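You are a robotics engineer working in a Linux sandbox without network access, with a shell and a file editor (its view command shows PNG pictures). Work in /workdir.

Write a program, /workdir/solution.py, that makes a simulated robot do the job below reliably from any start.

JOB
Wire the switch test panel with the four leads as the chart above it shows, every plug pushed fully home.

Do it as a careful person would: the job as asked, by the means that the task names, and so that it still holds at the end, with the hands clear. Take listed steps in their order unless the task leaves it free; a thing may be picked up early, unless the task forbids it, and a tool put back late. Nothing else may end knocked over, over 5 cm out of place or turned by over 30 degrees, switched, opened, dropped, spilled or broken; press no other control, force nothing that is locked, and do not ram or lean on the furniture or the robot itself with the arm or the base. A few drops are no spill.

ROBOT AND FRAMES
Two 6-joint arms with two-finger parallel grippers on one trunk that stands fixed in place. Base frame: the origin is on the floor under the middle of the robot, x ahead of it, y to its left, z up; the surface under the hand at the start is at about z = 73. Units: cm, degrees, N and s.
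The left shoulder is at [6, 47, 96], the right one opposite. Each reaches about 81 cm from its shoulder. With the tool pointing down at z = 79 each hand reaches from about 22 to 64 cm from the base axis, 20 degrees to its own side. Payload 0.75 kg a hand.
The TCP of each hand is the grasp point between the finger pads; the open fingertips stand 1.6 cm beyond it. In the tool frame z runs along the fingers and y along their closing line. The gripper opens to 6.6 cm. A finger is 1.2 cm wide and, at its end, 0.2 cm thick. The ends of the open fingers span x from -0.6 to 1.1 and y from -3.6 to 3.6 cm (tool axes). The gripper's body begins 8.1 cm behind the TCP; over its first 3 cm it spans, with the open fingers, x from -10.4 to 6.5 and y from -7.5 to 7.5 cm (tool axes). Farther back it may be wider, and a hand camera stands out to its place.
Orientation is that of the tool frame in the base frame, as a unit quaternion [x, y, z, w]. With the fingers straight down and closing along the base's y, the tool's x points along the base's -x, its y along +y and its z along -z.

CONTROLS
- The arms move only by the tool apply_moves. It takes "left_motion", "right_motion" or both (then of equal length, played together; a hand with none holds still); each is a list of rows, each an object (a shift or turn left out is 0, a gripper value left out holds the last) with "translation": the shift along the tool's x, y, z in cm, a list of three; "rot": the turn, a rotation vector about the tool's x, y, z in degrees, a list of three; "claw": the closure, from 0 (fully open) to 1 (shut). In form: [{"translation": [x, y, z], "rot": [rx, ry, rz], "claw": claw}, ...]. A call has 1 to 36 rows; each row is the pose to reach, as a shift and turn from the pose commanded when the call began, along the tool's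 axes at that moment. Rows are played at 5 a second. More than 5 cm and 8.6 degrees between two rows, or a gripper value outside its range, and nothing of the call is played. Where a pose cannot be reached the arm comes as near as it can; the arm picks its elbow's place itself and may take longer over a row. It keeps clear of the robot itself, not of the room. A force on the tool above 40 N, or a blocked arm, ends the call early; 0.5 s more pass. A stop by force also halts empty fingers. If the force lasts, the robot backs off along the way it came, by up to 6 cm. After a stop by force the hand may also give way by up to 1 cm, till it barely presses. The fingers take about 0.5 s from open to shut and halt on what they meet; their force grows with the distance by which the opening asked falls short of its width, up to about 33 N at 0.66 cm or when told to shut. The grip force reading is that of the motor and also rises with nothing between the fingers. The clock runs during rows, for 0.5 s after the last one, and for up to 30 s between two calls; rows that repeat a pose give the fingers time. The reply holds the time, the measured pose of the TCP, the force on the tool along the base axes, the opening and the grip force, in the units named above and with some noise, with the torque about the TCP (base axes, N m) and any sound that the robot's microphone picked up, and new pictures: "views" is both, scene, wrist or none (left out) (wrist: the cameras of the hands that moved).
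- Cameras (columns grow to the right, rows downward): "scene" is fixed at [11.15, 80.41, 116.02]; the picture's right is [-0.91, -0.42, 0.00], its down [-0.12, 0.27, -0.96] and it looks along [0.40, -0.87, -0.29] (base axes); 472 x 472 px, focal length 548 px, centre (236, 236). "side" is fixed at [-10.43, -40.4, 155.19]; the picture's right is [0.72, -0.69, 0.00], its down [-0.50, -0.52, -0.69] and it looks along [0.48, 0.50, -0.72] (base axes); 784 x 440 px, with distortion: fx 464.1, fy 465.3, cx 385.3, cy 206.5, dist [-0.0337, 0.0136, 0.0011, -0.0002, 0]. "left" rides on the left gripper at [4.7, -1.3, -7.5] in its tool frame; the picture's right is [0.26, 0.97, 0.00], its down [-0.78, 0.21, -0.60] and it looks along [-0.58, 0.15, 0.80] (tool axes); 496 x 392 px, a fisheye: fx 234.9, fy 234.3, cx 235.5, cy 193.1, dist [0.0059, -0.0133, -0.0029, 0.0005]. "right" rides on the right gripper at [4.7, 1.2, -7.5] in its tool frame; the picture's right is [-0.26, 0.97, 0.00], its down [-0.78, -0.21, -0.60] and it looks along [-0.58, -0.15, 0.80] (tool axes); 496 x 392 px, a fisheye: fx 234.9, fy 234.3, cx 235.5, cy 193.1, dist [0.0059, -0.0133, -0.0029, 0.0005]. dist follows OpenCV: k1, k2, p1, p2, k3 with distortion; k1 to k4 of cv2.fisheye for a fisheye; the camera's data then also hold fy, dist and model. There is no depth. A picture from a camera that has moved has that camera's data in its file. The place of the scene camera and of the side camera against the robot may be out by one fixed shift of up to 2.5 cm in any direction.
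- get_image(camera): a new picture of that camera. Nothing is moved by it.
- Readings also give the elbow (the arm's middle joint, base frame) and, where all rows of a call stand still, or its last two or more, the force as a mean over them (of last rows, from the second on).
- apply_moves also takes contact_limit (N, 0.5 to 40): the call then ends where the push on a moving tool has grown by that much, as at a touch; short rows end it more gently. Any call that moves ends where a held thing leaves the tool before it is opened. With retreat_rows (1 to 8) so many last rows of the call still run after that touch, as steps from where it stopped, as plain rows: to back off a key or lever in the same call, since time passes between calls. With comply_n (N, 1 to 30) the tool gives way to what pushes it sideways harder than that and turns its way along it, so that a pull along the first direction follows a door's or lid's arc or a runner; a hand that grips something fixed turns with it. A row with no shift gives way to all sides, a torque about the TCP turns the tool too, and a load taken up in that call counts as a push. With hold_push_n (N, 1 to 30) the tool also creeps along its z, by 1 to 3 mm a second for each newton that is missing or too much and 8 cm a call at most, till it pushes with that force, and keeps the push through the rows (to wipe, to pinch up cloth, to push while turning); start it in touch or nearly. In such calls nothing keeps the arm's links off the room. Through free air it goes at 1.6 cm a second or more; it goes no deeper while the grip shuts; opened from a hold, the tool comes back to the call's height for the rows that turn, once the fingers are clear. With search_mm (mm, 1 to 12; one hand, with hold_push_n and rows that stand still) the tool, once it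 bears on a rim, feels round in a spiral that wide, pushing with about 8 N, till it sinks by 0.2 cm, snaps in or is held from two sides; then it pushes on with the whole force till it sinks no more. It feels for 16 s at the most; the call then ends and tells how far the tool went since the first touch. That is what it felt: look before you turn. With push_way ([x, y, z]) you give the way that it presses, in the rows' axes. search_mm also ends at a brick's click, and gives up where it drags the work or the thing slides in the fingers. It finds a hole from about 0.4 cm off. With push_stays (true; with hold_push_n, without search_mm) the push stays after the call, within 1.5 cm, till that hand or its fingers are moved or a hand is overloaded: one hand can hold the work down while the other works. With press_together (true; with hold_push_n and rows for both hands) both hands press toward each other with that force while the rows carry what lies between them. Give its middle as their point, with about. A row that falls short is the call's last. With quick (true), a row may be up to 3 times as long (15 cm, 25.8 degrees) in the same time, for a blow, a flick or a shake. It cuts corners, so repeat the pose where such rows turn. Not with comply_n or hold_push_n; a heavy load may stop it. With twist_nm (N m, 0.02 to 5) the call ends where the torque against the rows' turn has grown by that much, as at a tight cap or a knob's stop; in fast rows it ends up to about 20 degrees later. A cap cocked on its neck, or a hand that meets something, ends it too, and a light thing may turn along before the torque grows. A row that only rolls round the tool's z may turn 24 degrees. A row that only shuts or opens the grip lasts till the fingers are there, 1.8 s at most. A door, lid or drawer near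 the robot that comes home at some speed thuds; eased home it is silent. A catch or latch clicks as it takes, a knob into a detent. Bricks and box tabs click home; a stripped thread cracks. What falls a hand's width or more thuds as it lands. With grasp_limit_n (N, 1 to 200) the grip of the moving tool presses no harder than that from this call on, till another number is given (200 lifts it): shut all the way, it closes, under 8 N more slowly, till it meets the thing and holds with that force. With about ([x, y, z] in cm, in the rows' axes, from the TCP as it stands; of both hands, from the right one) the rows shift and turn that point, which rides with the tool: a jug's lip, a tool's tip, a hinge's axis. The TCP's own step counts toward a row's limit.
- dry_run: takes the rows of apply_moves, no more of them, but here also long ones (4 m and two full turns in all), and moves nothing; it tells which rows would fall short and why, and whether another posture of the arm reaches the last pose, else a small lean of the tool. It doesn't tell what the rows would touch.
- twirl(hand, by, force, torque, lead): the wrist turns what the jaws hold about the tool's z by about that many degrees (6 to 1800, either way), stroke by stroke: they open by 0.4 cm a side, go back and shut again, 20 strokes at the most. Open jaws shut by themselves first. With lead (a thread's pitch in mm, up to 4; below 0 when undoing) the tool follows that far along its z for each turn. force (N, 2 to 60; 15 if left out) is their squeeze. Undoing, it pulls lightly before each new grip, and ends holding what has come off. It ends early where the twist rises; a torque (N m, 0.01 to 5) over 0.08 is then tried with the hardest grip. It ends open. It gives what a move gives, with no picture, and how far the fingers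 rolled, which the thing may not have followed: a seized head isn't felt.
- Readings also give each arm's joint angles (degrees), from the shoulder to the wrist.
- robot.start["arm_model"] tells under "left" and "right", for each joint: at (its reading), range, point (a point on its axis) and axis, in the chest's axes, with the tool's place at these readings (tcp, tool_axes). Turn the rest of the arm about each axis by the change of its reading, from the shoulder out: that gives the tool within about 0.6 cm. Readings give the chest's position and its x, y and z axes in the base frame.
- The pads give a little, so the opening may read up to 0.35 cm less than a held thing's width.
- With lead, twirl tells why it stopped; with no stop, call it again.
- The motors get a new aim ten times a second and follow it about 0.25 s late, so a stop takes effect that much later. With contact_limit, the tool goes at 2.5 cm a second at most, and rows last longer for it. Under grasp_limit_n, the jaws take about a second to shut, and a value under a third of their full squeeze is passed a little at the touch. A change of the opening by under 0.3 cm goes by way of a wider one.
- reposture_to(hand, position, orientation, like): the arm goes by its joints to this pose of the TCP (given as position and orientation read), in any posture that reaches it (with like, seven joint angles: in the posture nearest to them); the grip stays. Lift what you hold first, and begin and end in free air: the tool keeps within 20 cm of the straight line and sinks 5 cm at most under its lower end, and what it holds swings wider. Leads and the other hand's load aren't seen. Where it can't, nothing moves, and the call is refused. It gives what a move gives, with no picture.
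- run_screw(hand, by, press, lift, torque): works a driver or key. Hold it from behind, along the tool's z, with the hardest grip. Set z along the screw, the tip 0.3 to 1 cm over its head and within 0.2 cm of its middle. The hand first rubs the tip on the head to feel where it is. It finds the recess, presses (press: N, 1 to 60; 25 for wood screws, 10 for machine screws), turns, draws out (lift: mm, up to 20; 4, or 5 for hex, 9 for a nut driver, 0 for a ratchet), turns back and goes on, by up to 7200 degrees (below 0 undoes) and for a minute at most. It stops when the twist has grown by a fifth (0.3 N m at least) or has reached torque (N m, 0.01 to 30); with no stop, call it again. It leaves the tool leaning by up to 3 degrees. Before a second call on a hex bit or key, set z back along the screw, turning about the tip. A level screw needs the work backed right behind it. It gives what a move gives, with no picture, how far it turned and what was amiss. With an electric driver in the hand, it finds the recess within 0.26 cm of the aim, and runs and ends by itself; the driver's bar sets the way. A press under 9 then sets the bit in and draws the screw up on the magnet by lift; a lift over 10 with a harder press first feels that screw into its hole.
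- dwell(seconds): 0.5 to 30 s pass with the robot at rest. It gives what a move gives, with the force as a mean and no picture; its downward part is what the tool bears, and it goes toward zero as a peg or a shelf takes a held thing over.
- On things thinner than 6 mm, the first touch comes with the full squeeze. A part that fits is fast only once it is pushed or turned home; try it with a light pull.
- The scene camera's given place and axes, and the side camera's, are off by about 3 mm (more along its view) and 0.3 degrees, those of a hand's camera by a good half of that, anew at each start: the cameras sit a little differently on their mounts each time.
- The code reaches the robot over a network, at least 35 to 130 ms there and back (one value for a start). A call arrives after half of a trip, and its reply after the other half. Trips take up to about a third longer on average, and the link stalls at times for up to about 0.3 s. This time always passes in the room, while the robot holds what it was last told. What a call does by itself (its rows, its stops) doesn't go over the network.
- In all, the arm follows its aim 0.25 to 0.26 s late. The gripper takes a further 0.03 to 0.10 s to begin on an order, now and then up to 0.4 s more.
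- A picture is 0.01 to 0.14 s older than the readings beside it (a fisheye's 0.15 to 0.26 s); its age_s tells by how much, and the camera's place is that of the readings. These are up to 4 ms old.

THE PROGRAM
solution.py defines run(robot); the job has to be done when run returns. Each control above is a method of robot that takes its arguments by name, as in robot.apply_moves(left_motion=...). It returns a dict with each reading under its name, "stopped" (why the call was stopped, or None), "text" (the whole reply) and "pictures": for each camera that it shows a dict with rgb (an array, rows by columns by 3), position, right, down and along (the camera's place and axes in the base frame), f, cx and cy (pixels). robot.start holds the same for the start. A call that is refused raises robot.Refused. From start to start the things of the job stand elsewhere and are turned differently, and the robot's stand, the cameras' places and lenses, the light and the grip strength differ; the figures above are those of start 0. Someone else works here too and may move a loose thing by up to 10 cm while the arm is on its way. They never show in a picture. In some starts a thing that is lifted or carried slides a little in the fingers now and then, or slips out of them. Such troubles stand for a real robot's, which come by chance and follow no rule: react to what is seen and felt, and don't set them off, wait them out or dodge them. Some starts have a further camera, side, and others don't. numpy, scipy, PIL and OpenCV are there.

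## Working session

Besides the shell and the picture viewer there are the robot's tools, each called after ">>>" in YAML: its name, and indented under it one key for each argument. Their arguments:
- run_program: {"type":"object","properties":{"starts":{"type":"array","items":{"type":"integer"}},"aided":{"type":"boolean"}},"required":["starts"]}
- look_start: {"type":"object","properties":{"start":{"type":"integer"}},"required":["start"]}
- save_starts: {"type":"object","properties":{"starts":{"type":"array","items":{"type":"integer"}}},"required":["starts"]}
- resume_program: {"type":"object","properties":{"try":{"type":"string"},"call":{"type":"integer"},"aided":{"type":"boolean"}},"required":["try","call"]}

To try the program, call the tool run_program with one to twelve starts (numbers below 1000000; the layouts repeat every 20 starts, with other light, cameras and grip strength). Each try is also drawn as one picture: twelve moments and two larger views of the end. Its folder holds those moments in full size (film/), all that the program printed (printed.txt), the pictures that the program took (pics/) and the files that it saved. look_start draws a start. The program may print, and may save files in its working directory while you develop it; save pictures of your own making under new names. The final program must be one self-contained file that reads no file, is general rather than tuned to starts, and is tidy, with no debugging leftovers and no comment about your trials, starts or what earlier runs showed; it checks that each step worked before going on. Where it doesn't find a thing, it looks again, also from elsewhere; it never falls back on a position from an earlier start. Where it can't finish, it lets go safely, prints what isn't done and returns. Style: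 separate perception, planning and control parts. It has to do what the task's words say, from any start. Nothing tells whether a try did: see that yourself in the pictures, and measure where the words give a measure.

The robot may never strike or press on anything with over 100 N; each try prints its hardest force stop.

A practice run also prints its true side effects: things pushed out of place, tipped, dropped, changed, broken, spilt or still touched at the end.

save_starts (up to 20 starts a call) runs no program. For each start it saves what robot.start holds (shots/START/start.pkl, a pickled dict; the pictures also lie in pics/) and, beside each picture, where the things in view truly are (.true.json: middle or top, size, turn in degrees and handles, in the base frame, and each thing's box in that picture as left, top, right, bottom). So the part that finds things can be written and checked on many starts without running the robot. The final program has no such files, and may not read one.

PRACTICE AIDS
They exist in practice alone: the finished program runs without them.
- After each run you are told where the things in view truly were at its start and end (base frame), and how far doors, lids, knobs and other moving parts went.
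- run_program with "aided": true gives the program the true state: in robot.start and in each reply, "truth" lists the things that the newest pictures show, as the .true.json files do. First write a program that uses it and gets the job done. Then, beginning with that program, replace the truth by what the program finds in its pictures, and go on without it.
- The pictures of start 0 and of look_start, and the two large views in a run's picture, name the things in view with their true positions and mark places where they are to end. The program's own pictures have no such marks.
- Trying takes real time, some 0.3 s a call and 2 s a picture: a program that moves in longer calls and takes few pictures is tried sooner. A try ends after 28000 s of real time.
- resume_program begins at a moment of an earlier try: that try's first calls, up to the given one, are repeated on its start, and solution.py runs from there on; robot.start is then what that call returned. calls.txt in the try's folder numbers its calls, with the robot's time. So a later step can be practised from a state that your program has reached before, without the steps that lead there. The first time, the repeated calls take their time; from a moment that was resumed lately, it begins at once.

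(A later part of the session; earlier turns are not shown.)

```bash
cd /workdir && cat src/40_arm.py src/41_hand.py
```

```text
# ======================================================================================
# Control: one soft arm
# ======================================================================================

FULL_OPENING = 6.6
MOST_ROWS = 36
END_TOLERANCE = np.repeat([4.0, 10.0], 3)


class Setback(Exception):
    """A step didn't work out; the job looks afresh and goes on."""


# A fit that breaks down on an odd picture is a setback too.
SETBACKS = (Setback, ArithmeticError, LookupError, ValueError, cv2.error)


class Friction:
    """Each joint trails its command by a dead band; this learns the bands and leads the command by them."""

    # How the middle and the half width of each band grow with each cm that the wrist reaches out.
    BY_REACH = np.array([[0.0, 0.0], [-0.04, 0.019], [0.018, 0.0], [0.0, 0.0], [-0.012, 0.0], [0.0, 0.0]])

    def __init__(self, kinematics):
        self.kinematics = kinematics
        self.usual = np.array([[0.0, 0.14], [-0.48, 1.05], [0.05, 0.43], [0.0, 0.18], [-0.15, 0.2], [0.0, 0.15]])
        self.doubt = np.array([np.diag([0.15, 0.2 * half]) ** 2 for _, half in self.usual])

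    def band(self, q):
        """The middle and the half width of each joint's band at a posture."""
        reach = np.linalg.norm((self.kinematics.links(q)[1] - self.kinematics.shoulder)[:2])
        return (self.usual + self.BY_REACH * (reach - 45.0)).T

    def lead(self, q, lag, change):
        middle, half = self.band(q)
        wanted = np.clip(lag + 25.0 * change, middle - half, middle + half)
        return np.where(np.abs(change) > 0.004, wanted, lag)

    def learn(self, q, lag, way, distance):
        """Take in the lags after a free move; `way` is +1 or -1 for the joints that were sliding at its end."""
        middle, half = self.band(q)
        for joint, (usual, doubt) in enumerate(zip(self.usual, self.doubt)):
            doubt += np.diag([0.005, 0.0005]) ** 2 * (1.0 + distance) ** 2
            if way[joint]:
                effect = np.array([1.0, way[joint]])
                gain = doubt @ effect / (effect @ doubt @ effect + (0.15 if joint < 3 else 0.25) ** 2)
                usual += gain * (lag[joint] - middle[joint] - way[joint] * half[joint])
                usual[1] = max(usual[1], 0.05)
                doubt -= np.outer(gain, effect @ doubt)


class Arm:
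    """Sends rows to one arm and keeps track of its readings and of the pose last commanded."""

    def __init__(self, robot, side):
        self.robot, self.side = robot, side
        self.kinematics = Kinematics(robot.start["arm_model"][side], np.array(robot.start["chest position"]))
        self.friction = Friction(self.kinematics)
        self.take(robot.start)
        self.command = self.tool

    def take(self, reply):
        side = self.side
        self.reply = reply
        self.tool = Pose(reply[f"{side}_position"], Rotation.from_quat(reply[f"{side}_orientation"]).as_matrix())
        joints = np.array(reply[f"{side}_joint angles"])[USED_JOINTS]
        exact = self.kinematics.nearest(self.tool, joints)
        self.q = exact if exact is not None and np.abs(exact - joints).max() < 1.5 else joints
        self.opening = reply[f"{side}_width"]

    def send(self, poses, opening=None, **options):
        """Play commanded poses as one call.  True if all of them were played."""
        rows = []
        for pose in in_short_steps(self.command, poses):
            step = self.command.step_to(pose)
            rows.append({"translation": step[:3].tolist(), "rot": step[3:].tolist()})
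            if opening is not None:
                rows[-1]["claw"] = float(np.clip(1.0 - opening / FULL_OPENING, 0.0, 1.0))
        try:
            self.take(self.robot.apply_moves(**{f"{self.side}_motion": rows}, **options))
        except self.robot.Refused as refusal:
            raise Setback(f"the {self.side} arm refused a move: {refusal}") from refusal
        astray = "out of reach" in self.reply["text"] and np.linalg.norm(self.tool.step_to(poses[-1]) / END_TOLERANCE) > 1.0
        whole = not self.reply["stopped"] and not astray
        self.command = poses[-1] if whole else self.tool
        return whole

    def lag(self):
        commanded = self.kinematics.nearest(self.command, self.q)
        return np.zeros(6) if commanded is None else np.clip(commanded - self.q, -4.0, 4.0)

    def follow(self, path, pace=3.0, opening=None, **options):
        """Go through a list of postures at up to `pace` cm a row.  True if nothing stopped the arm."""
        start, before, lag = self.q, self.q, self.lag()
        slid, poses, last_q = np.zeros(6), [self.command], self.q
        for index, q in enumerate(path):
            change, before = q - before, q
            slid = np.where(slid * change < 0.0, 0.0, slid) + change
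            lag = self.friction.lead(q, lag, change)
            pose = self.kinematics.tool(q + lag)
            step = poses[-1].step_to(pose)
            if (index == len(path) - 1 or np.linalg.norm(step[:3]) > pace - 1.0 or np.linalg.norm(step[3:]) > 4.0
                    or np.abs(q - last_q).max() > 8.0):
                poses += in_short_steps(poses[-1], [pose], pace)
                last_q = q
        poses = poses[1:] + [poses[-1]] * 2
        for first in range(0, len(poses), MOST_ROWS):
            final = first + MOST_ROWS >= len(poses)
            if not self.send(poses[first:first + MOST_ROWS], opening, **(options if final else {})):
                return False
        moved = (np.abs(slid) > 0.3) & (np.abs(self.q - path[-1]) < 0.7 * np.abs(slid))
        self.friction.learn(self.q, self.lag(), np.sign(slid) * moved, np.linalg.norm((self.q - start)[:3]))
        return True

    def grip(self, opening, **options):
        return self.send([self.command] * 3, opening, **options)

    def relax(self):
        """Command the joints to where they are, so that they push on nothing."""
        self.send([self.kinematics.tool(self.q + self.friction.band(self.q)[0])] * 2)


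def in_short_steps(start, poses, pace=4.5):
    """The poses, with more between them where they are too far apart for one row."""
    rows = []
    for last, pose in zip([start] + poses, poses):
        step = last.step_to(pose)
        pieces = int(max(np.linalg.norm(step[:3]) / pace, np.linalg.norm(step[3:]) / 8.0)) + 1
        rows += [last.nudged(step * k / pieces) for k in range(1, pieces + 1)]
    return rows


class Creep:
    """Fine steps of an arm: each joint is led by the lag with which it last slid that way."""

    LEAST = np.array([0.04, 0.05, 0.06, 0.1, 0.1, 0.2])

    def __init__(self, arm):
        self.arm = arm
        middle, half = arm.friction.band(arm.q)
        lag = arm.lag()
        self.edges = np.array([np.minimum(middle - 0.9 * half, lag), np.maximum(middle + 0.9 * half, lag)])

    def lead(self, change):
        """The lags that make the joints slide by `change`; those that are to stay keep theirs."""
        return np.where(np.abs(change) > self.LEAST, self.edges[(change > 0.0).astype(int), np.arange(6)], self.arm.lag() - change)

    def step(self, q, **options):
        arm, change = self.arm, q - self.arm.q
        whole = arm.send([arm.kinematics.tool(q + self.lead(change))], **options)
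        ends = (change > 0.0).astype(int), np.arange(6)
        self.edges[ends] += 0.6 * (np.abs(change) > self.LEAST) * np.clip(arm.lag() - self.edges[ends], -0.6, 0.6)
        return whole


GRIPPED = (0.95, 1.42)


@dataclass
class Load:
    """A plug in the hand: its pose in the tool frame as it was taken and as it was last seen.

    `tether` is where its cable comes from, and `anchor` is the same if that end can't give way.
    """
    colour: str
    taken: Pose
    hold: Pose
    tether: np.ndarray = None
    anchor: np.ndarray = None
    by_cable: bool = False


class Hand(Arm):
    """An arm with its camera.  Its poses are true ones in the panel frame, kept right by what it sees."""

    def __init__(self, robot, side, scene):
        super().__init__(robot, side)
        self.scene, self.calibration, self.partner = scene, None, None
        self.first_view = View(robot.start["pictures"][side])
        self.mount = self.tool.inverse() @ self.first_view.reported
        self.residual, self.mat, self.view, self.fix = Pose(), None, None, None
        self.plug, self.load = None, None

    def model(self):
        model = self.calibration.model(self.side)
        model.tip = model.tip @ self.residual @ self.mount.inverse()
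        return model

    def pose(self):
        return self.model().tool(self.q)

    def held(self):
        return self.pose() @ self.load.hold

    def balls(self):
        return arm_balls(self.model(), self.q, hand_balls(self.opening))

    def picture(self):
        if self.side not in self.reply["pictures"]:
            self.send([self.command] * 2, views="wrist")
        self.view = View(self.reply["pictures"][self.side])
        mask_own_hand(self.view, self.mount, self.opening)
        return self.view

    def look(self):
        """Take the picture, place it against the panel, and bring the calibration and the load up to date."""
        view, calibration = self.picture(), self.calibration
        view.pose, covariance = calibration.predict(self.side, self.q)
        mask_balls(view, self.partner.balls() + [0.0, 0.0, 0.0, 0.8])
        if self.load is not None:
            mask_plug(view, view.pose @ self.mount.inverse() @ self.load.hold)
        self.fix = fit_camera(view, view.pose, 4.0 * covariance + spread(0.3, 0.7), self.scene.filled)
        self.residual = Pose()
        if self.fix.good():
            calibration.update(self.side, self.q, self.fix)
            expected = calibration.model(self.side).tool(self.q)
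            slack = spread(0.06, 0.15)
            step = slack @ np.linalg.solve(slack + self.fix.covariance, expected.step_to(self.fix.pose))
            self.residual = Pose().nudged(step)
        tool = self.pose()
        view.pose = tool @ self.mount
        mat = mat_colour(view)
        self.mat = self.mat if mat is None else mat
        view.maps = colour_maps(view, self.mat)
        if self.load is not None and not self.load.by_cable:
            seen = held_plug(view, self.mount, self.opening, self.load.colour, tool @ self.load.taken, tool @ self.load.hold)
            self.load.hold = tool.inverse() @ seen.pose
        return view

    def router(self, opening=None, laden=True):
        others = np.vstack([self.scene.balls(self.plug), self.partner.balls() + [0.0, 0.0, 0.0, 1.5]])
        load = (self.load.hold, self.load.anchor) if laden and self.load is not None else ()
        return Router(self.model(), others, opening or self.opening, *load)

    def check(self, whole):
        """Raise a setback unless the last call ran to its end with the load still in the fingers."""
        if self.load is not None and not self.load.by_cable and self.opening < GRIPPED[0]:
            raise Setback(f"the {self.load.colour} plug slipped out of the fingers")
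        if not whole:
            raise Setback(f"the {self.side} arm didn't get there ({self.reply['stopped'] or 'out of reach'})")

    def go(self, path, look, **options):
        if path is None:
            raise Setback(f"the {self.side} arm has no safe way")
        self.check(self.follow(path, **({"views": "wrist"} if look else {}), **options))
        return self.look() if look else None

    def travel(self, tool, like=None, opening=None, look=True):
        """Go to a pose through free air, in the posture nearest to `like` if that is given."""
        router = self.router(max(opening or 0.0, self.opening))
        goals = router.postures(tool, 2.0)
        if like is not None:
            goals = sorted(goals, key=lambda q: np.abs(q - like).sum())[:1]
        return self.go(router.far_way(self.q, goals), look, opening=opening, pace=3.5)

    def carry(self, goals):
        """Take the load to the first of some postures that it can be taken to; returns which one that was."""
        router, tether = self.router(), self.load.tether
        for index, goal in enumerate(goals):
            if path := router.far_way(self.q, [goal]) if tether is None else router.lofty_way(self.q, goal, tether):
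                self.go(path, look=True, pace=2.5)
                return index
        raise Setback(f"the {self.side} arm has no safe way for the {self.load.colour} plug")

    def slide(self, tool, look=True):
        """Go straight to a pose near the work."""
        return self.go(self.router(laden=False).close_way(self.q, tool, margin=-0.2), look, pace=2.0)

    def posture_for(self, tool, point):
        """The posture that brings a point of the tool frame to where `tool` has it; a slight turn is let be."""
        model = self.model()
        now = model.tool(self.q)
        twist = now.step_to(tool)[3:]
        turned = now.nudged(np.r_[0.0, 0.0, 0.0, twist * ramp(np.linalg.norm(twist), 0.8, 3.0)])
        q = model.nearest(turned.shifted(tool.out(point) - turned.out(point)), self.q)
        if q is None:
            raise Setback(f"the {self.side} arm can't reach that far")
        return q

    def settle(self, tool, tolerance):
        """Creep until the fingertips are within `tolerance` of where the pose has them, a few steps at most."""
        creep, tips = Creep(self), np.array([0.3, 0.0, 1.2])
        for _ in range(4):
            if np.linalg.norm(self.pose().out(tips) - tool.out(tips)) < tolerance:
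                break
            self.check(creep.step(self.posture_for(tool, tips)))
```

```bash
cd /workdir && cat src/42_handling.py
```

```text
# ======================================================================================
# Control: taking, laying down and plugging in
# ======================================================================================

JOINT_STIFFNESS = np.array([130.0, 125.0, 220.0, 60.0, 120.0, 20.0])  # N m per radian
MOST_PUSH, MOST_PUSH_OUTSIDE, MOST_SIDE_PUSH, MOST_READ_FORCE = 19.0, 11.5, 6.0, 33.0
# Where the pin is tried against the socket's middle, one place after the other: (up, left).
PROBES = [(0.0, 0.0), (0.0, 0.0), (-0.22, 0.0), (0.22, 0.0), (0.0, 0.22), (0.0, -0.22), (-0.45, 0.0), (0.45, 0.0)]
PRESSING_HOLD = grip_pose(*PUSHING_GRIPS[0][:2]).inverse()


def follow_plug(view, colour, plug):
    """The plug's place from a new, nearer picture."""
    seen = fit_plug(view, view.maps[colour], plug.pose, plug.covariance + drift(0.07, 1.0))
    if fit_score(view, view.maps[colour], seen.pose) < 0.35:
        raise Setback(f"the {colour} plug is no longer where it was")
    return seen


def confirm_plug(views, colour, plug):
    """The plug's place from the survey and the last picture, unless that shows it to have been moved."""
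    view, image = views[-1], views[-1].maps[colour]
    plug = follow_plug(view, colour, joint_sighting(views, colour, plug.pose))
    fresh = plug_at(view, image, plug.middle)
    if fresh.score < fit_score(view, image, plug.pose) + 0.12:
        return plug
    if abs(wrap(fresh.yaw - plug.yaw)) > 15.0 or np.linalg.norm(fresh.middle - plug.middle) > 1.3:
        raise Setback(f"the {colour} plug has been moved")
    return fresh


def take(hand, move):
    """Pick a plug off the mat and lift it."""
    scene, grip, colour, plug = hand.scene, move.grip, move.colour, move.plug
    hand.plug = plug
    view = hand.travel(grip.on(plug).shifted(grip.rise), grip.hover, grip.opening)
    if view_weight(view, plug.pose) > 0.0 or not grip.by_cable:
        plug = confirm_plug(scene.views + [view], colour, plug)
    for shift, tolerance in ((0.3 * grip.rise, 0.15 * grip.opening - 0.1), (0.2 * UP, 0.3)):
        view = hand.slide(grip.on(plug).shifted(shift))
        plug = plug if grip.by_cable else follow_plug(view, colour, plug)
        hand.settle(grip.on(plug).shifted(shift if shift[2] > 1.0 else 0.0), tolerance)
    # A fingertip that drags on the mat stops the fingers, and the stop eases the hand off it.
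    hand.check(hand.grip(0.0) or hand.grip(0.0))
    if not grip.by_cable and not GRIPPED[0] < hand.opening < GRIPPED[1] + 0.5 * grip.fouled:
        raise Setback(f"the fingers closed to {hand.opening:.1f} cm on the {colour} plug")
    tool = hand.pose()
    hold = grip.tool.inverse() if grip.by_cable else squared(tool.inverse() @ resting(plug.pose))
    tether = next((end.out(CABLE_ROOT) for end in scene.ends(colour, without=move.plug) if not grip.by_cable), None)
    hand.load = Load(colour, hold, hold, tether, scene.anchor(colour), grip.by_cable)
    hand.slide(tool.shifted((0.4 if grip.by_cable else 0.7) * grip.rise))


def squared(hold):
    """A plug's pose in the tool frame once the pads have closed on its flanks."""
    along = unit(hold.R[:, 0] * [1.0, 0.0, 1.0])
    left = np.array([0.0, np.sign(hold.R[1, 1]), 0.0])
    axes = np.column_stack([along, left, np.cross(along, left)])
    return Pose(hold.out(PLUG_MIDDLE) * [1.0, 0.0, 1.0] - axes @ PLUG_MIDDLE, axes)


def let_go(hand, opening=RELEASING):
    hand.grip(opening)
    hand.load = None


def touching_mat(tool, hold):
    """The tool raised or lowered until the lowest corner of the plug or of the fingers is just off the mat."""
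    corners = np.vstack([FINGER[0], hold.out(PLUG_BODY), hold.out(PLUG_PIN)])
    return tool.shifted((0.1 - tool.out(corners)[:, 2].min()) * UP)


def lay_down(hand, spot):
    tool, router = spot @ hand.load.taken.inverse(), hand.router(RELEASING, laden=False)
    ways = [router.model.line(q, tool.shifted((3.5 if hand.load.by_cable else 5.0) * UP)) for q in router.postures(tool, 2.0)]
    hand.carry(sorted((way[-1] for way in ways if way), key=lambda q: np.abs(q - hand.q).sum()))
    hand.slide(touching_mat(tool, hand.load.hold), look=False)
    let_go(hand)
    hand.slide(hand.pose().shifted(6.0 * UP), look=False)


def line_up(hand, home):
    """Creep the held plug along the axis of the pose `home` until a picture shows its pin right before the hole."""
    creep, fresh = Creep(hand), False
    for steps in range(14):
        tip = hand.held().out(PIN_TIP)
        gap, miss = -tip[0], np.linalg.norm((tip - home.p)[1:])
        if fresh and 0.1 < gap < 0.65 and miss < 0.08 + 0.01 * steps:
            break
        goal = max(gap - 0.35, min(gap - 0.05, 0.45), 0.3)
        tool = home.shifted([-PIN_LENGTH - goal, 0.0, 0.0]) @ hand.load.hold.inverse()
        fresh = goal < 0.65
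        hand.check(creep.step(hand.posture_for(tool, hand.load.hold.out(PIN_TIP)), **({"views": "wrist"} if fresh else {})))
        if fresh:
            hand.look()
    return creep


def push(hand, home, creep):
    """Push the held plug along the axis of the pose `home`, in short steps.  True if it was heard to snap in.

    The joints are led by their friction and by the force that they are to give.  That grows while the plug
    lags; inside the hole it also keeps the hand on its line, for the plug would jam if it swung in the fingers.
    """
    model, hold = hand.model(), hand.load.hold

    def tip():
        return (model.tool(hand.q) @ hold).out(PIN_TIP)

    def heard_snap():
        return "snap" in hand.reply["text"] and tip()[0] > 0.5

    start, first = model.tool(hand.q), tip()
    ahead = hand.posture_for(start.shifted([0.3, 0.0, 0.0]), np.zeros(3)) - hand.q
    lag = creep.lead(ahead) + ahead * (np.abs(ahead) <= creep.LEAST)
    force, steer, line, snapped, stuck = np.zeros(3), np.zeros(3), first, False, 0
    for _ in range(50):
        depth = tip()[0]
        inside, stride = depth > 0.5, 0.25 if 0.3 < depth < 0.9 else 0.15
        q = model.nearest(start.shifted(np.r_[depth + stride, home.p[1:]] - first + steer), hand.q)
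        if q is None or depth > PIN_LENGTH + 1.0 or stuck > (6 if inside else 0):
            break
        give = np.degrees(np.degrees(force @ model.slopes(hand.q, tip()) / 100.0) / JOINT_STIFFNESS)
        whole = hand.send([hand.kinematics.tool(q + lag + give)])
        if snapped:
            break
        snapped = heard_snap()
        strained = np.linalg.norm(hand.reply[f"{hand.side}_wrist_force"]) > MOST_READ_FORCE
        if not whole or hand.opening < GRIPPED[0] or snapped and strained:
            break
        most = force[0] if strained else MOST_PUSH if inside else MOST_PUSH_OUTSIDE
        wanted = force[0] + np.clip((depth + stride - tip()[0]) / 0.08, -2.0, 2.0) * (1.0 if inside else 0.7)
        force[0], stuck = np.clip(wanted, 0.0, most), stuck + (wanted > most)
        if inside:
            off = (line - tip())[1:]
            force[1:] += np.clip((off - np.clip(off, -0.04, 0.04)) / 0.07, -1.5, 1.5)
            force[1:] = np.clip(force[1:], -MOST_SIDE_PUSH, MOST_SIDE_PUSH)
        else:
            steer[1:] = np.clip(steer[1:] + 0.6 * (home.p - tip())[1:], -0.7, 0.7)
            line = tip()
    hand.relax()
    return snapped or heard_snap()


def press_home(hand, colour, socket, roll, gap):
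    """With the open hand near a plug that stands `gap` out of its socket: take hold of it and push."""
    tool = at_socket(socket, roll, -gap) @ PRESSING_HOLD.inverse()
    hand.slide(tool)
    hand.settle(tool, 0.12)
    shut = hand.grip(0.0) or hand.grip(0.0)
    hand.load = Load(colour, PRESSING_HOLD, PRESSING_HOLD)
    hand.check(shut)
    return push(hand, hand.held(), Creep(hand))


def leave(hand, socket, roll, home):
    """Let go of a plug in its socket and draw the hand away."""
    away = entry_poses(socket, roll)[2] @ hand.load.hold.inverse()
    (hand.scene.doubtful.discard if home else hand.scene.doubtful.add)(socket)
    let_go(hand)
    hand.slide(away, look=False)
    hand.scene.filled.add(socket)


def plug_in(hand, socket):
    """Carry the held plug to a socket, push it home and leave it there."""
    load = hand.load
    entries = socket_entries(hand.router(RELEASING, laden=False), load.hold, socket)
    entries.sort(key=lambda entry: entry[0] + np.abs(entry[2] - hand.q)[3:].sum() / 200.0)
    roll = entries[hand.carry([q for _, _, q in entries])][1]
    hand.scene.served.add(socket)
    for rise, aside in PROBES:
        slip = load.taken.step_to(load.hold)
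        if np.linalg.norm(slip[:3]) > 0.9 or abs(slip[4]) > 14.0:
            raise Setback(f"the {load.colour} plug has slid in the fingers")
        home = at_socket(socket, roll, 0.0, rise, aside)
        # A black plug is first shown to the camera against the bare panel under the socket.
        hand.slide(home @ Pose([-PIN_LENGTH - 1.4, 0.0, -0.8 * (load.colour == "black")]) @ load.hold.inverse())
        if push(hand, home, line_up(hand, home)):
            return leave(hand, socket, roll, True)
        hand.check(True)
        hand.look()
        if (gap := -hand.held().p[0]) < 0.55:
            let_go(hand)
            return leave(hand, socket, roll, press_home(hand, load.colour, socket, roll, max(gap, 0.0)))
    raise Setback(f"the {load.colour} plug didn't go in")


def push_again(hand, colour, socket, gap, entry):
    """Go to a plug that may not be home, and push it."""
    _, roll, q = entry
    hand.plug = None
    hand.travel(entry_poses(socket, roll)[2] @ PRESSING_HOLD.inverse(), q, RELEASING)
    press_home(hand, colour, socket, roll, gap)
    leave(hand, socket, roll, True)


def withdraw(hand):
    """Get a hand out from between the plugs, by the first straight way that is open."""
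    back = -hand.pose().R[:, 2] * [1.0, 1.0, 0.0]
    for shift in (5.0 * UP + 3.0 * back, 5.0 * UP, [-4.0, 0.0, 4.0], [-4.0, 0.0, 0.5]):
        path = hand.router(laden=False).close_way(hand.q, hand.pose().shifted(shift))
        if path is not None:
            return hand.follow(path, pace=2.0)
    return False


def put_back(hand, spot):
    """After a setback: lay what the hand still holds on the spot, or else on the mat below, and withdraw."""
    if hand.load is not None and hand.opening > 0.15:
        with contextlib.suppress(Setback):
            hand.slide(hand.pose().shifted([min(-4.0 - hand.held().out(PIN_TIP)[0], 0.0), 0.0, 0.0]), look=False)
            lay_down(hand, spot)
            return
    if hand.load is not None and hand.opening > 0.15 and hand.held().out(PIN_TIP)[0] < 0.0:
        path = hand.router(laden=False).close_way(hand.q, touching_mat(hand.pose(), hand.load.hold))
        if path is not None:
            hand.follow(path, pace=2.0)
    let_go(hand, max(hand.opening, RELEASING))
    if hand.pose().p[2] < 10.0:
        withdraw(hand)
```

```bash
cd /workdir && cat src/50_job.py; cat tmp/cross3.py
```

```text
# ======================================================================================
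# The job
# ======================================================================================

# Places of the left hand, mirrored for the right one, as (x, y, z, yaw, tilt).
FIRST_LOOKS = [(30.0, 16.0, 97.0, 0.0, 28.0), (28.0, 8.0, 99.0, 0.0, 24.0), (28.0, 24.0, 97.0, -15.0, 28.0),
               (32.0, 14.0, 101.0, 15.0, 20.0)]  # base frame
ASIDE = (27.0, 36.0, 99.0, 0.0, 10.0)  # base frame
POSTS = [(-24.0, 9.0, 20.0, 0.0, 18.0), (-20.0, 27.0, 22.0, 0.0, 24.0)]  # panel frame
MORE_POSTS = [(-19.0, 3.0, 15.0, -15.0, 25.0), (-17.0, 19.0, 16.0, 0.0, 8.0), (-25.0, 17.0, 18.0, 0.0, -10.0),
              (-18.0, 33.0, 18.0, 0.0, 10.0)]  # panel frame
MOST_ROUNDS, MOST_IDLE_ROUNDS, MOST_PUSHES = 80, 3, 4


def place_for(side, place):
    x, y, z, yaw, tilt = place
    way = 1.0 if side == "left" else -1.0
    return Pose([x, way * y, z], tool_axes(way * yaw, tilt))


class Job:
    def __init__(self, robot):
        self.scene, self.history, self.pushed_again = Scene(), [], []
        self.hands = {side: Hand(robot, side, self.scene) for side in SIDES}
        left, right = self.hands.values()
        left.partner, right.partner = right, left

    def find_panel(self):
        """Let each hand look until it sees the panel, and start the calibration from that."""
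        fixes = {}
        for side, hand in self.hands.items():
            for place in FIRST_LOOKS:
                path = hand.kinematics.line(hand.q, place_for(side, place))
                if path is None or not hand.follow(path, opening=FULL_OPENING, views="wrist"):
                    continue
                view = hand.picture()
                hand.mount, _ = fit_mount([hand.first_view, view], hand.mount, FULL_OPENING)
                mask_own_hand(view, hand.mount, FULL_OPENING)
                if fix := search_panel(view):
                    fixes[side] = fix
                    break
            else:
                raise Setback(f"the {side} hand's camera can't find the panel")
        calibration = Calibration({side: hand.kinematics for side, hand in self.hands.items()},
                                  {side: hand.mount for side, hand in self.hands.items()},
                                  self.hands["left"].view.reported @ fixes["left"].pose.inverse())
        for side, hand in self.hands.items():
            hand.calibration = calibration
            calibration.update(side, hand.q, fixes[side])
        self.scene.views = [hand.look() for hand in self.hands.values()]

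    def visit(self, hand, tool, look=True):
        """Send an empty hand to a pose; if there is no way, it draws back and tries once more."""
        for _ in range(2):
            try:
                view = hand.travel(tool, opening=FULL_OPENING, look=look)
                self.scene.views += [view] * look
                return
            except Setback:
                withdraw(hand)

    def step_aside(self, hand):
        tool = hand.model().base @ place_for(hand.side, ASIDE)
        if np.linalg.norm(hand.pose().p - tool.p) > 4.0:
            self.visit(hand, tool, look=False)

    def look_from(self, posts):
        """Each hand in turn visits those of the posts that it can reach."""
        for hand in sorted(self.hands.values(), key=lambda hand: hand.pose().p[2]):
            for post in posts:
                tool = place_for(hand.side, post)
                if hand.router(FULL_OPENING).can_stand(tool):
                    self.visit(hand, tool)
            self.step_aside(hand)

    def read_scene(self):
        """Work out from the pictures which sockets are filled and where the other plugs lie.  True if all add up."""
        scene = self.scene
        scene.wiring = scene.wiring or read_chart(scene.views)
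        if scene.wiring is None:
            return False
        sure, scene.proud = True, {}
        for colour in COLOURS:
            for socket in scene.served.intersection(scene.wiring[colour]):
                seen, gap = seated_plug(scene.views, colour, socket) or (None, 0.0)
                sure &= seen is not None and not 0.3 < seen < 0.8
                if seen is not None:
                    (scene.filled.add if seen > 0.55 else scene.filled.discard)(socket)
                if socket in scene.filled and (gap > 0.45 or socket in scene.doubtful):
                    scene.proud[socket] = max(gap, 0.0)
                    sure &= gap < 0.45
            count = len(scene.free_sockets(colour))
            scene.loose[colour] = locate_plugs(scene.views, colour, count, scene.loose[colour])
            sure &= sum(plug.score > 0.6 for plug in scene.loose[colour]) == count
        return sure

    def survey(self, thorough):
        """Bring the scene up to date, looking from more places if something is in doubt."""
        self.look_from(POSTS)
        if thorough or not self.read_scene():
            self.look_from(MORE_POSTS)
            self.read_scene()
        if self.scene.wiring is None:
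            raise Setback("the chart can't be read")

    def planner(self):
        return Planner({side: hand.model() for side, hand in self.hands.items()}, self.scene, self.history)

    def make(self, move):
        scene, hand = self.scene, self.hands[move.grip.side]
        self.history.append(move)
        scene.jostled = set(scene.filled)
        try:
            take(hand, move)
            if move.socket is None:
                lay_down(hand, move.spot)
            else:
                plug_in(hand, move.socket)
            move.worked = True
        except SETBACKS as setback:
            print(f"Trying again: {setback}.")
            put_back(hand, flat(move.plug.pose))
        scene.loose[move.colour] = []

    def seat(self, socket):
        """Push a plug that may not be home, with the arm that reaches it best."""
        scene = self.scene
        colour = next(colour for colour in COLOURS if socket in scene.wiring[colour])
        self.pushed_again.append(socket)
        scene.filled.discard(socket)
        scene.jostled.discard(socket)
        planner = self.planner()
        options = [(entry, hand) for side, hand in self.hands.items()
                   for entry in planner.entries_with(side, PRESSING_HOLD.inverse(), socket)]
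        if options:
            entry, hand = min(options, key=lambda option: option[0][0])
            try:
                self.step_aside(hand.partner)
                push_again(hand, colour, socket, scene.proud.get(socket, 0.0), entry)
            except SETBACKS as setback:
                print(f"Trying again: {setback}.")
                scene.jostled.add(socket)
                let_go(hand, max(hand.opening, RELEASING))
                withdraw(hand)
        scene.filled.add(socket)

    def advance(self, thorough):
        """Look, and do the next thing that is needed.  False if there was nothing that could be done.

        A tug can draw a plug out by less than the cameras show, so in the end the jostled ones get another push.
        """
        scene = self.scene
        if self.history:
            scene.views = []
        self.survey(thorough)
        due = scene.jostled.union(scene.proud) if len(scene.filled) == len(SOCKETS) else scene.proud
        if sockets := [socket for socket in sorted(due) if self.pushed_again.count(socket) < MOST_PUSHES]:
            for socket in sockets:
                self.seat(socket)
        elif move := self.planner().next_move():
            self.make(move)
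        return bool(sockets or move)

    def do(self):
        self.find_panel()
        idle = 0
        for _ in range(MOST_ROUNDS):
            try:
                idle = 0 if self.advance(thorough=idle > 0) else idle + 1
                if idle and len(self.scene.filled) == len(SOCKETS):
                    return
            except SETBACKS as setback:
                print(f"Trying again: {setback}.")
                idle += 1
            if idle >= MOST_IDLE_ROUNDS:
                raise Setback("no way was found to the remaining plugs")
        raise Setback("too many tries were needed")

    def clear_hands(self):
        for hand in self.hands.values():
            if hand.calibration is not None:
                with contextlib.suppress(*SETBACKS):
                    if hand.load is not None:
                        put_back(hand, flat(hand.held()))
                    self.step_aside(hand)

    def unfinished(self):
        scene = self.scene
        if not scene.wiring:
            return ["no lead is plugged in"]
        return ([f"{len(scene.free_sockets(colour))} {colour} plug(s) not plugged in" for colour in COLOURS if scene.free_sockets(colour)]
                + [f"the plug in socket {socket + 1} from the left may not be fully home" for socket in scene.proud])


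def run(robot):
    job = Job(robot)
    try:
        job.do()
    except SETBACKS as setback:
        print(f"Stopped: {setback}.")
    job.clear_hands()
    print("Not done: " + "; ".join(job.unfinished()) if job.unfinished() else "All four leads are plugged in as the chart shows.")
from sh import *
from cross import surveys,comp,COL
import itertools,time,re
TINTS={"red":(1.72,0.48,0.4),"yellow":(2.0,1.33,0.36),"blue":(0.6,0.76,1.13),"black":(0.52,0.42,0.4)}
PATCH=np.stack(np.meshgrid(*[np.linspace(-2.6,2.6,53)]*2,[0.0],indexing='ij'),axis=-1)[:,:,0]
RIM_ANGLES=np.arange(0.0,360.0,5.0)
RIM=tuple(np.round(26+24*heading(RIM_ANGLES)[:,:2]).astype(int).T)
def runs_through(share,found):
    values=share[RIM]*(cv2.dilate(found,np.ones((3,3),np.uint8))[RIM]>0.5)
    first=np.argmax(values); second=np.argmax(values*(np.abs(wrap(RIM_ANGLES-RIM_ANGLES[first]))>80))
    if values[second]<0.35 or second==first: return None
    labels=ndimage.label(share>0.4*values[second],np.ones((3,3)))[0][RIM]
    return labels[first]==labels[second]
def crossings(views):
    out=[]
    for view in views:
        pixels=view.pixels(PLAN)
        near=(np.linalg.norm(PLAN-view.pose.p,axis=-1)<min(34.0,1.8*view.pose.p[2]))&(PLAN[...,0]<-3)
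        plan={c:cv2.dilate(sample(view.maps[c]*view.clear,pixels)*near,np.ones((5,5),np.uint8)) for c in COLOURS}
        for pair in itertools.combinations(COLOURS,2):
            both=cv2.GaussianBlur(np.minimum(plan[pair[0]],plan[pair[1]]),(0,0),2.0)
            for p in PLAN[(both==ndimage.maximum_filter(both,13))&(both>0.3)]:
                px=view.pixels(p+PATCH)
                if sample(view.clear,px).min()<0.99: continue
                patch=sample(view.image,px)
                shares=(patch/np.median(patch,axis=(0,1))-1.0)@np.linalg.pinv(np.array([TINTS[c] for c in pair])-1.0)
                r=[runs_through(shares[...,k],sample(view.maps[c],px)) for k,c in enumerate(pair)]
                if None not in r and r[0]!=r[1]: out.append((*(pair if r[0] else pair[::-1]),p,view))
    return out
def brief(f):
    d={}
    for t,u,p,v in f:
        L=d.setdefault((t,u),[])
        for c in L:
            if np.linalg.norm(c[0]-p)<2.5: c[1]+=1; break
        else: L.append([p,1])
    N=dict(red='R',yellow='Y',blue='B',black='K')
    return ' '.join('%s/%s'%(N[t],N[u])+''.join('(%.0f,%.0f)x%d'%(*c[0][:2],c[1]) for c in L) for (t,u),L in d.items())
if __name__=='__main__':
    import glob
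    runs=sorted(sum([glob.glob('/workdir/runs/%s*'%a) for a in sys.argv[1].split(',')],[]),key=lambda r:(int(r.split('start')[1])%20,r))
    for run in runs:
        name=run.split('/')[-1]
        moves={int(m[1]):m[2] for m in re.finditer(r'\[(\d+)\] MOVE t=\d+ (.*)',open(run+'/notes.txt').read())}
        print('==',name)
        for k,(e,vs) in enumerate(surveys(name)):
            f=crossings(vs()); fin=[c for c,w in e['scene']['wiring'].items() if set(w)<=e['scene']['filled']]
            f=[x for x in f if x[1] not in fin or x[0] not in fin]
            m=moves.get(e['n'],''); col=m.split(' ')[0]
            tops={x[0] for x in f if x[1]==col}; unders={x[1] for x in f if x[0]==col}
            m=re.sub(r'(left|right) tilt.*cost [\d.]+|array|\s+',' ',m); m=re.sub(r'\s+',' ',m)
            if tops: print(e['n'],brief([x for x in f if col in x[:2]]),'|',m,'WOVEN' if tops&unders else 'UNDER','(fin)' if tops&set(fin) else '')
```

```bash
cd /workdir && cat src/10_geometry.py src/11_model.py src/22_survey.py
```

```text
"""Wire the two-way switch test panel as its chart shows.

Units are cm, degrees and N.  The parts, in order: geometry, perception, planning, control, the job.
"""
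import contextlib
import copy
import itertools
from dataclasses import dataclass

import cv2
import numpy as np
from scipy import ndimage
from scipy.spatial import ConvexHull, cKDTree
from scipy.spatial.transform import Rotation

# ======================================================================================
# Geometry
# ======================================================================================

SIDES = ("left", "right")
UP = np.array([0.0, 0.0, 1.0])


def turn(axes, angles):
    return Rotation.from_euler(axes, angles, degrees=True).as_matrix()


def about_z(angle):
    c, s = np.cos(np.radians(angle)), np.sin(np.radians(angle))
    return np.array([[c, -s, 0.0], [s, c, 0.0], [0.0, 0.0, 1.0]])


def about_y(angle):
    c, s = np.cos(np.radians(angle)), np.sin(np.radians(angle))
    return np.array([[c, 0.0, s], [0.0, 1.0, 0.0], [-s, 0.0, c]])


def unit(v):
    return v / np.linalg.norm(v, axis=-1, keepdims=True)


def heading(yaw):
    return np.stack([np.cos(np.radians(yaw)), np.sin(np.radians(yaw)), np.zeros_like(yaw)], axis=-1)


def yaw_of(v):
    return np.degrees(np.arctan2(np.asarray(v)[..., 1], np.asarray(v)[..., 0]))


def wrap(angle):
    return (angle + 180.0) % 360.0 - 180.0


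def tool_axes(yaw, tilt, roll=0.0):
    """Fingers down, closing across the heading `yaw`, their tips swung forward by `tilt`."""
    return turn("ZXY", [yaw, roll, -tilt]) @ np.diag([-1.0, 1.0, -1.0])


class Pose:
    """A rigid placement: origin p, and axes as the columns of R."""

    def __init__(self, p=(0.0, 0.0, 0.0), R=None):
        self.p = np.array(p, float)
        self.R = np.eye(3) if R is None else np.array(R, float)

    def __matmul__(self, other):
        return Pose(self.p + self.R @ other.p, self.R @ other.R)

    def inverse(self):
        return Pose(-self.R.T @ self.p, self.R.T)

    def out(self, points):
        return np.asarray(points, float) @ self.R.T + self.p

    def into(self, points):
        return (np.asarray(points, float) - self.p) @ self.R

    def shifted(self, shift):
        return Pose(self.p + shift, self.R)

    def nudged(self, step):
        """Shifted by step[:3] and turned by the rotation vector step[3:], both in its own axes."""
        return self @ Pose(step[:3], Rotation.from_rotvec(step[3:], degrees=True).as_matrix())

    def step_to(self, other):
        return np.r_[self.into(other.p), Rotation.from_matrix(self.R.T @ other.R).as_rotvec(degrees=True)]

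    def toward(self, other, share):
        return self.nudged(self.step_to(other) * share)


class View:
    """One picture with its lens; `pose` places the camera, `reported` is where the robot says it is."""

    def __init__(self, picture):
        self.rgb = picture["rgb"]
        axes = np.column_stack([picture["right"], picture["down"], picture["along"]])
        self.reported = Pose(picture["position"], Rotation.from_matrix(axes).as_matrix())
        self.pose = self.reported
        self.focal = np.array([picture["f"], picture.get("fy", picture["f"])])
        self.centre = np.array([picture["cx"], picture["cy"]])
        self.lens = np.asarray(picture["dist"], float)
        self.image = self.rgb.astype(np.float32)
        self.tone = np.log(self.image.mean(axis=2) + 8.0)
        self.warmth = cv2.GaussianBlur(np.log((self.image[..., 0] + 8.0) / (self.image[..., 2] + 8.0)), (0, 0), 0.7)
        self.clear = np.ones(self.tone.shape, np.float32)
        self.maps, self.plugs = {}, {}

    def _stretch(self, angle):
        return 1.0 + angle ** 2 * np.polyval(self.lens[::-1], angle ** 2)

    def pixels(self, points, pose=None):
        q = (pose or self.pose).into(points)
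        radius = np.hypot(q[..., 0], q[..., 1]) + 1e-9
        angle = np.minimum(np.arctan2(radius, q[..., 2]), 1.6)
        return q[..., :2] * (angle * self._stretch(angle) / radius)[..., None] * self.focal + self.centre

    def rays(self, pixels):
        x = (np.asarray(pixels, float) - self.centre) / self.focal
        radius = np.linalg.norm(x, axis=-1) + 1e-9
        angle = radius
        for _ in range(4):
            angle = radius / self._stretch(angle)
        q = np.concatenate([x * (np.sin(angle) / radius)[..., None], np.cos(angle)[..., None]], axis=-1)
        return q @ self.pose.R.T

    def on_level(self, pixels, z):
        rays = self.rays(pixels)
        return self.pose.p + rays * ((z - self.pose.p[2]) / rays[..., 2])[..., None]


def sample(image, pixels):
    """The image's values at an array of (column, row) places; 0 outside it."""
    flat = np.asarray(pixels, np.float32).reshape(-1, 2)
    rows = len(flat) // 1024 + 1
    table = np.resize(flat, (rows * 1024, 2)).reshape(rows, 1024, 2)
    values = cv2.remap(image, table, None, cv2.INTER_LINEAR, borderMode=cv2.BORDER_CONSTANT)
    return values.reshape((-1,) + image.shape[2:])[:len(flat)].reshape(np.shape(pixels)[:-1] + image.shape[2:])


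def climb(score, start, steps, rounds=4, span=2):
    """Maximise score(rows of parameters) on grids that close in on the best place."""
    best, steps = np.array(start, float), np.array(steps, float)
    grid = np.array(list(itertools.product(range(-span, span + 1), repeat=len(best))), float)
    for _ in range(rounds):
        trials = best + grid * steps
        values = score(trials)
        best, steps = trials[np.argmax(values)], steps / 2.0
    return best, float(values.max())


# ======================================================================================
# Shapes of the things.  Panel frame: origin at the middle of the face's foot, x into the
# panel, y to the left, z up from the bench.
# ======================================================================================

SOCKET_Y = np.array([25.0, 15.5, 10.0, 4.5, -4.5, -10.0, -15.5, -25.0])
SOCKET_Z = 5.0
SOCKETS = np.array([[0.0, y, SOCKET_Z] for y in SOCKET_Y])
CHART_DOTS = SOCKETS + [9.0, 0.0, 20.5]
DOTS = np.vstack([SOCKETS, CHART_DOTS])
DOT_RADIUS = 0.8
FRAME_SIDES = [(29.2, 20.8), (18.46, 1.52), (-1.54, -18.46), (-20.8, -29.2)]
FRAME_FOOT, FRAME_HEAD = 0.86, 16.49
FACE_FOOT = np.array([(0.0, y, 0.22) for y in np.arange(-28.5, 29.0, 1.5)])
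BENCH_Z = 73.0

# Two convex pieces of one finger in the tool frame, y counted outward from its pad.
FINGER = [np.array([(-0.3, 0, 1.6), (0.85, 0, 1.6), (0.85, 0.2, 1.6), (-0.3, 0.2, 1.6), (1.3, 0.3, -4.6),
                    (-1.2, 0.1, -4.6), (1.7, 2.7, -3.4), (-1.2, 2.7, -3.4)]),
          np.array([(1.3, 0.3, -4.6), (-1.2, 0.1, -4.6), (1.7, 2.9, -3.1), (1.7, 3.5, -4.0), (-1.2, 3.5, -4.0),
                    (1.6, 0.8, -8.0), (-1.2, 0.2, -8.0), (1.6, 3.3, -8.0), (-1.0, 3.3, -8.0)])]
# The outline of a fingertip as its hand's camera sees it: outer edge, the end, inner edge.
FINGERTIP = np.array([(1.19, 1.17, -0.4), (0.85, 0.06, 1.6), (-0.22, 0.06, 1.6), (-0.5, 0.07, -0.4)])


# Plug frame: origin at the middle of the body's front, x along the pin.
COLOURS = ("red", "yellow", "blue", "black")
PLUG_HALF, PLUG_LENGTH, PIN_LENGTH, NECK_LENGTH = 0.645, 3.2, 1.4, 1.0


def lathe(*sections):
    """Corners of a convex solid along x; each section is (x, half width, corner radius)."""
    angles = np.radians([quarter + within for quarter in (0, 90, 180, 270) for within in (1, 45, 89)])
    around = np.column_stack([np.cos(angles), np.sin(angles)])
    return np.vstack([np.column_stack([np.full(len(angles), x), np.sign(around) * (half - radius) + radius * around])
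                      for x, half, radius in sections])


PLUG_BODY = lathe((0.0, PLUG_HALF - 0.145, 0.225), (-0.145, PLUG_HALF, 0.37),
                  (0.145 - PLUG_LENGTH, PLUG_HALF, 0.37), (-PLUG_LENGTH, PLUG_HALF - 0.145, 0.225))
PLUG_NECK = lathe((-PLUG_LENGTH, 0.475, 0.475), (-PLUG_LENGTH - NECK_LENGTH, 0.275, 0.275))
PLUG_PIN = lathe((0.0, 0.22, 0.22), (PIN_LENGTH, 0.22, 0.22))
PLUG_TAIL = lathe((-PLUG_LENGTH - NECK_LENGTH + 0.15, 0.3, 0.3), (-PLUG_LENGTH - NECK_LENGTH - 1.5, 0.4, 0.4))
PLUG_MIDDLE = np.array([-PLUG_LENGTH / 2.0, 0.0, 0.0])
PIN_TIP = np.array([PIN_LENGTH, 0.0, 0.0])
CABLE_ROOT = np.array([-PLUG_LENGTH - NECK_LENGTH, 0.0, 0.0])


def frame_points():
    """Points on the outlines printed round the four fields of the face, and the lines' directions."""
    points, along = [], []
    for left, right in FRAME_SIDES:
        for y in (left, right):
            for z in np.arange(FRAME_FOOT + 0.9, FRAME_HEAD - 0.8, 1.0):
                points.append((0.0, y, z))
                along.append((0.0, 0.0, 1.0))
        for z in (FRAME_FOOT, FRAME_HEAD):
            for y in np.arange(right + 1.0, left - 0.9, 1.25):
                points.append((0.0, y, z))
                along.append((0.0, 1.0, 0.0))
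    return np.array(points), np.array(along)


FRAME_POINTS, FRAME_ALONG = frame_points()


# ======================================================================================
# Perception: what several pictures tell together
# ======================================================================================

PLUG_AXIS = np.array([(x, 0.0, 0.0) for x in np.arange(-PLUG_LENGTH - NECK_LENGTH, 0.1, 0.6)])
# The chart's inks as logarithms of their red, green and blue against its paper.
INKS = {"red": (-0.15, -1.25, -1.25), "yellow": (0.05, -0.1, -1.25), "blue": (-1.2, -0.75, -0.1), "black": (-1.4, -1.35, -1.3)}

SEATED_SPREAD = np.diag([0.4, 0.03, 0.03, 20.0, 2.0, 2.0]) ** 2
HELD_SPREAD = np.diag([0.25, 0.06, 0.25, 2.0, 4.0, 1.2]) ** 2
SLIDING_SPREAD = np.diag([0.15, 0.01, 0.01, 0.1, 0.2, 0.1]) ** 2


def read_chart(views):
    """For each colour the two sockets under its dots on the chart; None unless the pictures settle it."""
    core = np.array([(0.0, y, z) for y, z in shift_grid(0.3, 3)])
    rim = np.array([(0.0, 1.5 * np.cos(a), 1.5 * np.sin(a)) for a in np.radians(np.arange(0, 360, 20))])
    inks = np.array([INKS[colour] for colour in COLOURS])
    misfit, looks = np.zeros((len(SOCKETS), len(COLOURS))), np.zeros(len(SOCKETS))
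    for view, (index, dot) in itertools.product(views, enumerate(CHART_DOTS)):
        if sample(view.clear, view.pixels(dot + rim)).min() > 0.99:
            paper = np.percentile(sample(view.image, view.pixels(dot + rim)), 80, axis=0)
            ink = np.log((sample(view.image, view.pixels(dot + core)).mean(axis=0) + 3.0) / paper)
            misfit[index] += np.linalg.norm((ink - inks) - 0.6 * (ink - inks).mean(axis=1, keepdims=True), axis=1)
            looks[index] += 1
    colours = np.argmin(misfit, axis=1)
    wiring = {colour: np.nonzero(colours == k)[0].tolist() for k, colour in enumerate(COLOURS)}
    return wiring if looks.all() and all(len(pair) == 2 for pair in wiring.values()) else None


def view_weight(view, plug):
    """How much a picture can tell of a plug there: more when near, from above and in the clear."""
    share = sample(view.clear, view.pixels(plug.out(PLUG_AXIS))).mean()
    steepness = unit(view.pose.p - plug.p)[2]
    return float(ramp(share, 0.5, 1.0) * steepness * pixels_per_cm(view, plug.p) ** 2)


def joint_sighting(views, colour, plug):
    """Fit a lying plug to all the pictures that show its place, and score it on them."""
    weights = np.array([view_weight(view, plug) for view in views])
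    useful = [(weights[k], views[k]) for k in np.argsort(weights) if weights[k] > 0.15 * weights.max()]
    sighting = Sighting(plug, lying_spread(0.5, 10.0))
    for _, view in useful:
        sighting = fit_plug(view, view.maps[colour], sighting.pose, sighting.covariance + drift(0.1, 1.0))
    scores = [likeness(view, view.maps[colour], sighting.pose, shift_grid(0.2 * pixels_per_cm(view, plug.p), 3)).max()
              for _, view in useful]
    total = sum(weight for weight, _ in useful)
    sighting.score = float(np.dot(scores, [weight for weight, _ in useful]) / (total + 2.0))
    return sighting


def locate_plugs(views, colour, count, before):
    """Up to `count` lying plugs of a colour that the pictures agree on; `before` is where they were last seen."""
    found = [joint_sighting(views, colour, flat(plug.pose)) for plug in before]
    if len(found) == count and all(plug.score > 0.75 and np.linalg.norm(plug.middle - old.middle) < 0.5
                                   for plug, old in zip(found, before)):
        return found
    seeds = []
    for view in views:
        if colour not in view.plugs:
            view.plugs[colour] = find_plugs(view, view.maps[colour])
        for seed in view.plugs[colour]:
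            if all(np.linalg.norm(seed.middle - other.middle) > 0.5 or abs(wrap(seed.yaw - other.yaw)) > 15.0 for other in seeds):
                seeds.append(seed)
    trials = found + [joint_sighting(views, colour, lying_plug(seed.middle + shift * heading(seed.yaw), seed.yaw + flip))
                      for seed in seeds for flip, shift in ((0.0, 0.0), (180.0, -0.4))]
    found = []
    for trial in sorted(trials, key=lambda trial: -trial.score):
        if trial.score > 0.4 and not any(same_place(trial.pose, other.pose) for other in found):
            found.append(trial)
    return found[:count]


def same_place(a, b):
    """Whether two plugs would lie in each other."""
    gaps = np.linalg.norm(a.out(PLUG_AXIS[2:])[:, None] - b.out(PLUG_AXIS[2:]), axis=-1)
    return gaps.min() < 0.75


def plan_maps(views):
    """For each colour a map of the bench from above: how far the pictures agree that its lead lies there."""
    points = PLAN - 0.35 * UP
    totals, weights = dict.fromkeys(COLOURS, 0.0), 1e-9
    for view in views:
        pixels = view.pixels(points)
        weight = sample(view.clear, pixels) / np.linalg.norm(points - view.pose.p, axis=-1) ** 4
        totals = {colour: total + weight * sample(view.maps[colour], pixels) for colour, total in totals.items()}
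        weights = weights + weight
    return {colour: (total / weights).astype(np.float32) for colour, total in totals.items()}


def on_plan(plan, points):
    return sample(plan, (points - PLAN[0, 0])[..., 1::-1] / PLAN_CELL)


def trace_cable(plan, plug, length=13):
    """Poses along the cable behind a lying plug, one for each cm as far as the map shows it."""
    poses = [flat(plug) @ Pose(CABLE_ROOT)]
    behind = np.array([(x, 0.0, 0.0) for x in (-0.5, -1.0, -1.5, -2.0)])
    while len(poses) <= length:
        bends = [poses[-1] @ Pose(R=about_z(bend)) for bend in (0, -6, 6, -12, 12, -20, 20)]
        best = max(bends, key=lambda pose: on_plan(plan, pose.out(behind)).mean())
        if on_plan(plan, best.out(behind)).mean() < 0.15:
            break
        poses.append(best @ Pose(behind[1]))
    return poses[1:]


def strand(views, colours, points):
    """How surely a cable of one of the colours passes through each point: it must show there in every picture."""
    best = np.zeros(points.shape[:-1])
    for colour in colours:
        least, looks = np.ones(points.shape[:-1]), np.zeros(points.shape[:-1])
        for view in views:
            pixels = view.pixels(points)
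            seen = (sample(view.clear, pixels) > 0.99) & (np.linalg.norm(points - view.pose.p, axis=-1) < 42.0)
            if colour == "black":
                # The shaded foot of the panel looks much like the black cable.
                seen &= np.abs(view.on_level(pixels, 0.0)[..., 0] - 1.0) > 1.8
            widened = cv2.dilate(view.maps[colour], np.ones((3, 3), np.uint8))
            least = np.where(seen, np.minimum(least, sample(widened, pixels)), least)
            looks += seen
        best = np.maximum(best, least * (looks >= 2))
    return best


def seated_plug(views, colour, socket):
    """How well the pictures show a plug of that colour in a socket, and by how much it stands out of it."""
    guess = Pose(SOCKETS[socket])
    weights = np.array([view_weight(view, guess) for view in views])
    found = []
    for view, weight in zip(views, weights):
        if weight > 0.2 * weights.max():
            image = view.maps[colour]
            fits = [fit_plug(view, image, guess.shifted([-gap, 0.0, 0.0]), SEATED_SPREAD) for gap in (0.0, 0.7)]
            plug = max(fits, key=lambda fit: fit_score(view, image, fit.pose)).pose
            found.append((sample(image, view.pixels(plug.out(PLUG_AXIS[1:4]))).mean(), -plug.p[0], weight))
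    if not found:
        return None
    scores, gaps, weights = np.transpose(found)
    return float(np.average(scores, weights=weights)), float(np.average(gaps, weights=weights))


def held_plug(view, mount, opening, colour, taken, last):
    """The plug between the fingers, which may have slid or swung there since it was `taken` or `last` seen."""
    view = copy.copy(view)
    # Only the finger on the camera's side hides the plug, but a black plug doesn't stand out from the other one.
    mask_own_hand(view, mount, opening, 2, (1.0, -1.0) if colour == "black" else (np.sign(mount.p[1]),))
    glare = cv2.dilate((view.rgb.min(axis=2) > 200).astype(np.uint8), np.ones((5, 5), np.uint8))
    view.clear[glare > 0] = 0.0
    if colour == "black":
        # Nor does it from a socket's ring; with one behind its front edge, only a slide along the pin can be seen.
        mask_balls(view, np.column_stack([SOCKETS, np.full(len(SOCKETS), 0.85 * DOT_RADIUS)]))
        apart = np.linalg.norm(view.pixels(SOCKETS) - view.pixels(last.out(PLUG_HALF * UP)), axis=1).min()
        if apart < DOT_RADIUS * pixels_per_cm(view, last.p):
            return fit_plug(view, view.maps[colour], last, SLIDING_SPREAD)
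    near = fit_plug(view, view.maps[colour], taken, HELD_SPREAD)
    if near.score > 0.55:
        return near
    middle = Pose(PLUG_MIDDLE)
    slips = [taken @ middle.nudged([x, 0.0, z, 0.0, pitch, 0.0]) @ middle.inverse()
             for x in (-0.6, 0.0, 0.6) for z in (-0.45, 0.0, 0.45) for pitch in (-12.0, 0.0, 12.0)]
    far = max((fit_plug(view, view.maps[colour], pose, HELD_SPREAD) for pose in slips),
              key=lambda fit: fit.score - 0.04 * np.linalg.norm(taken.step_to(fit.pose) / np.sqrt(np.diag(HELD_SPREAD))))
    return far if far.score > near.score + 0.15 else near
```

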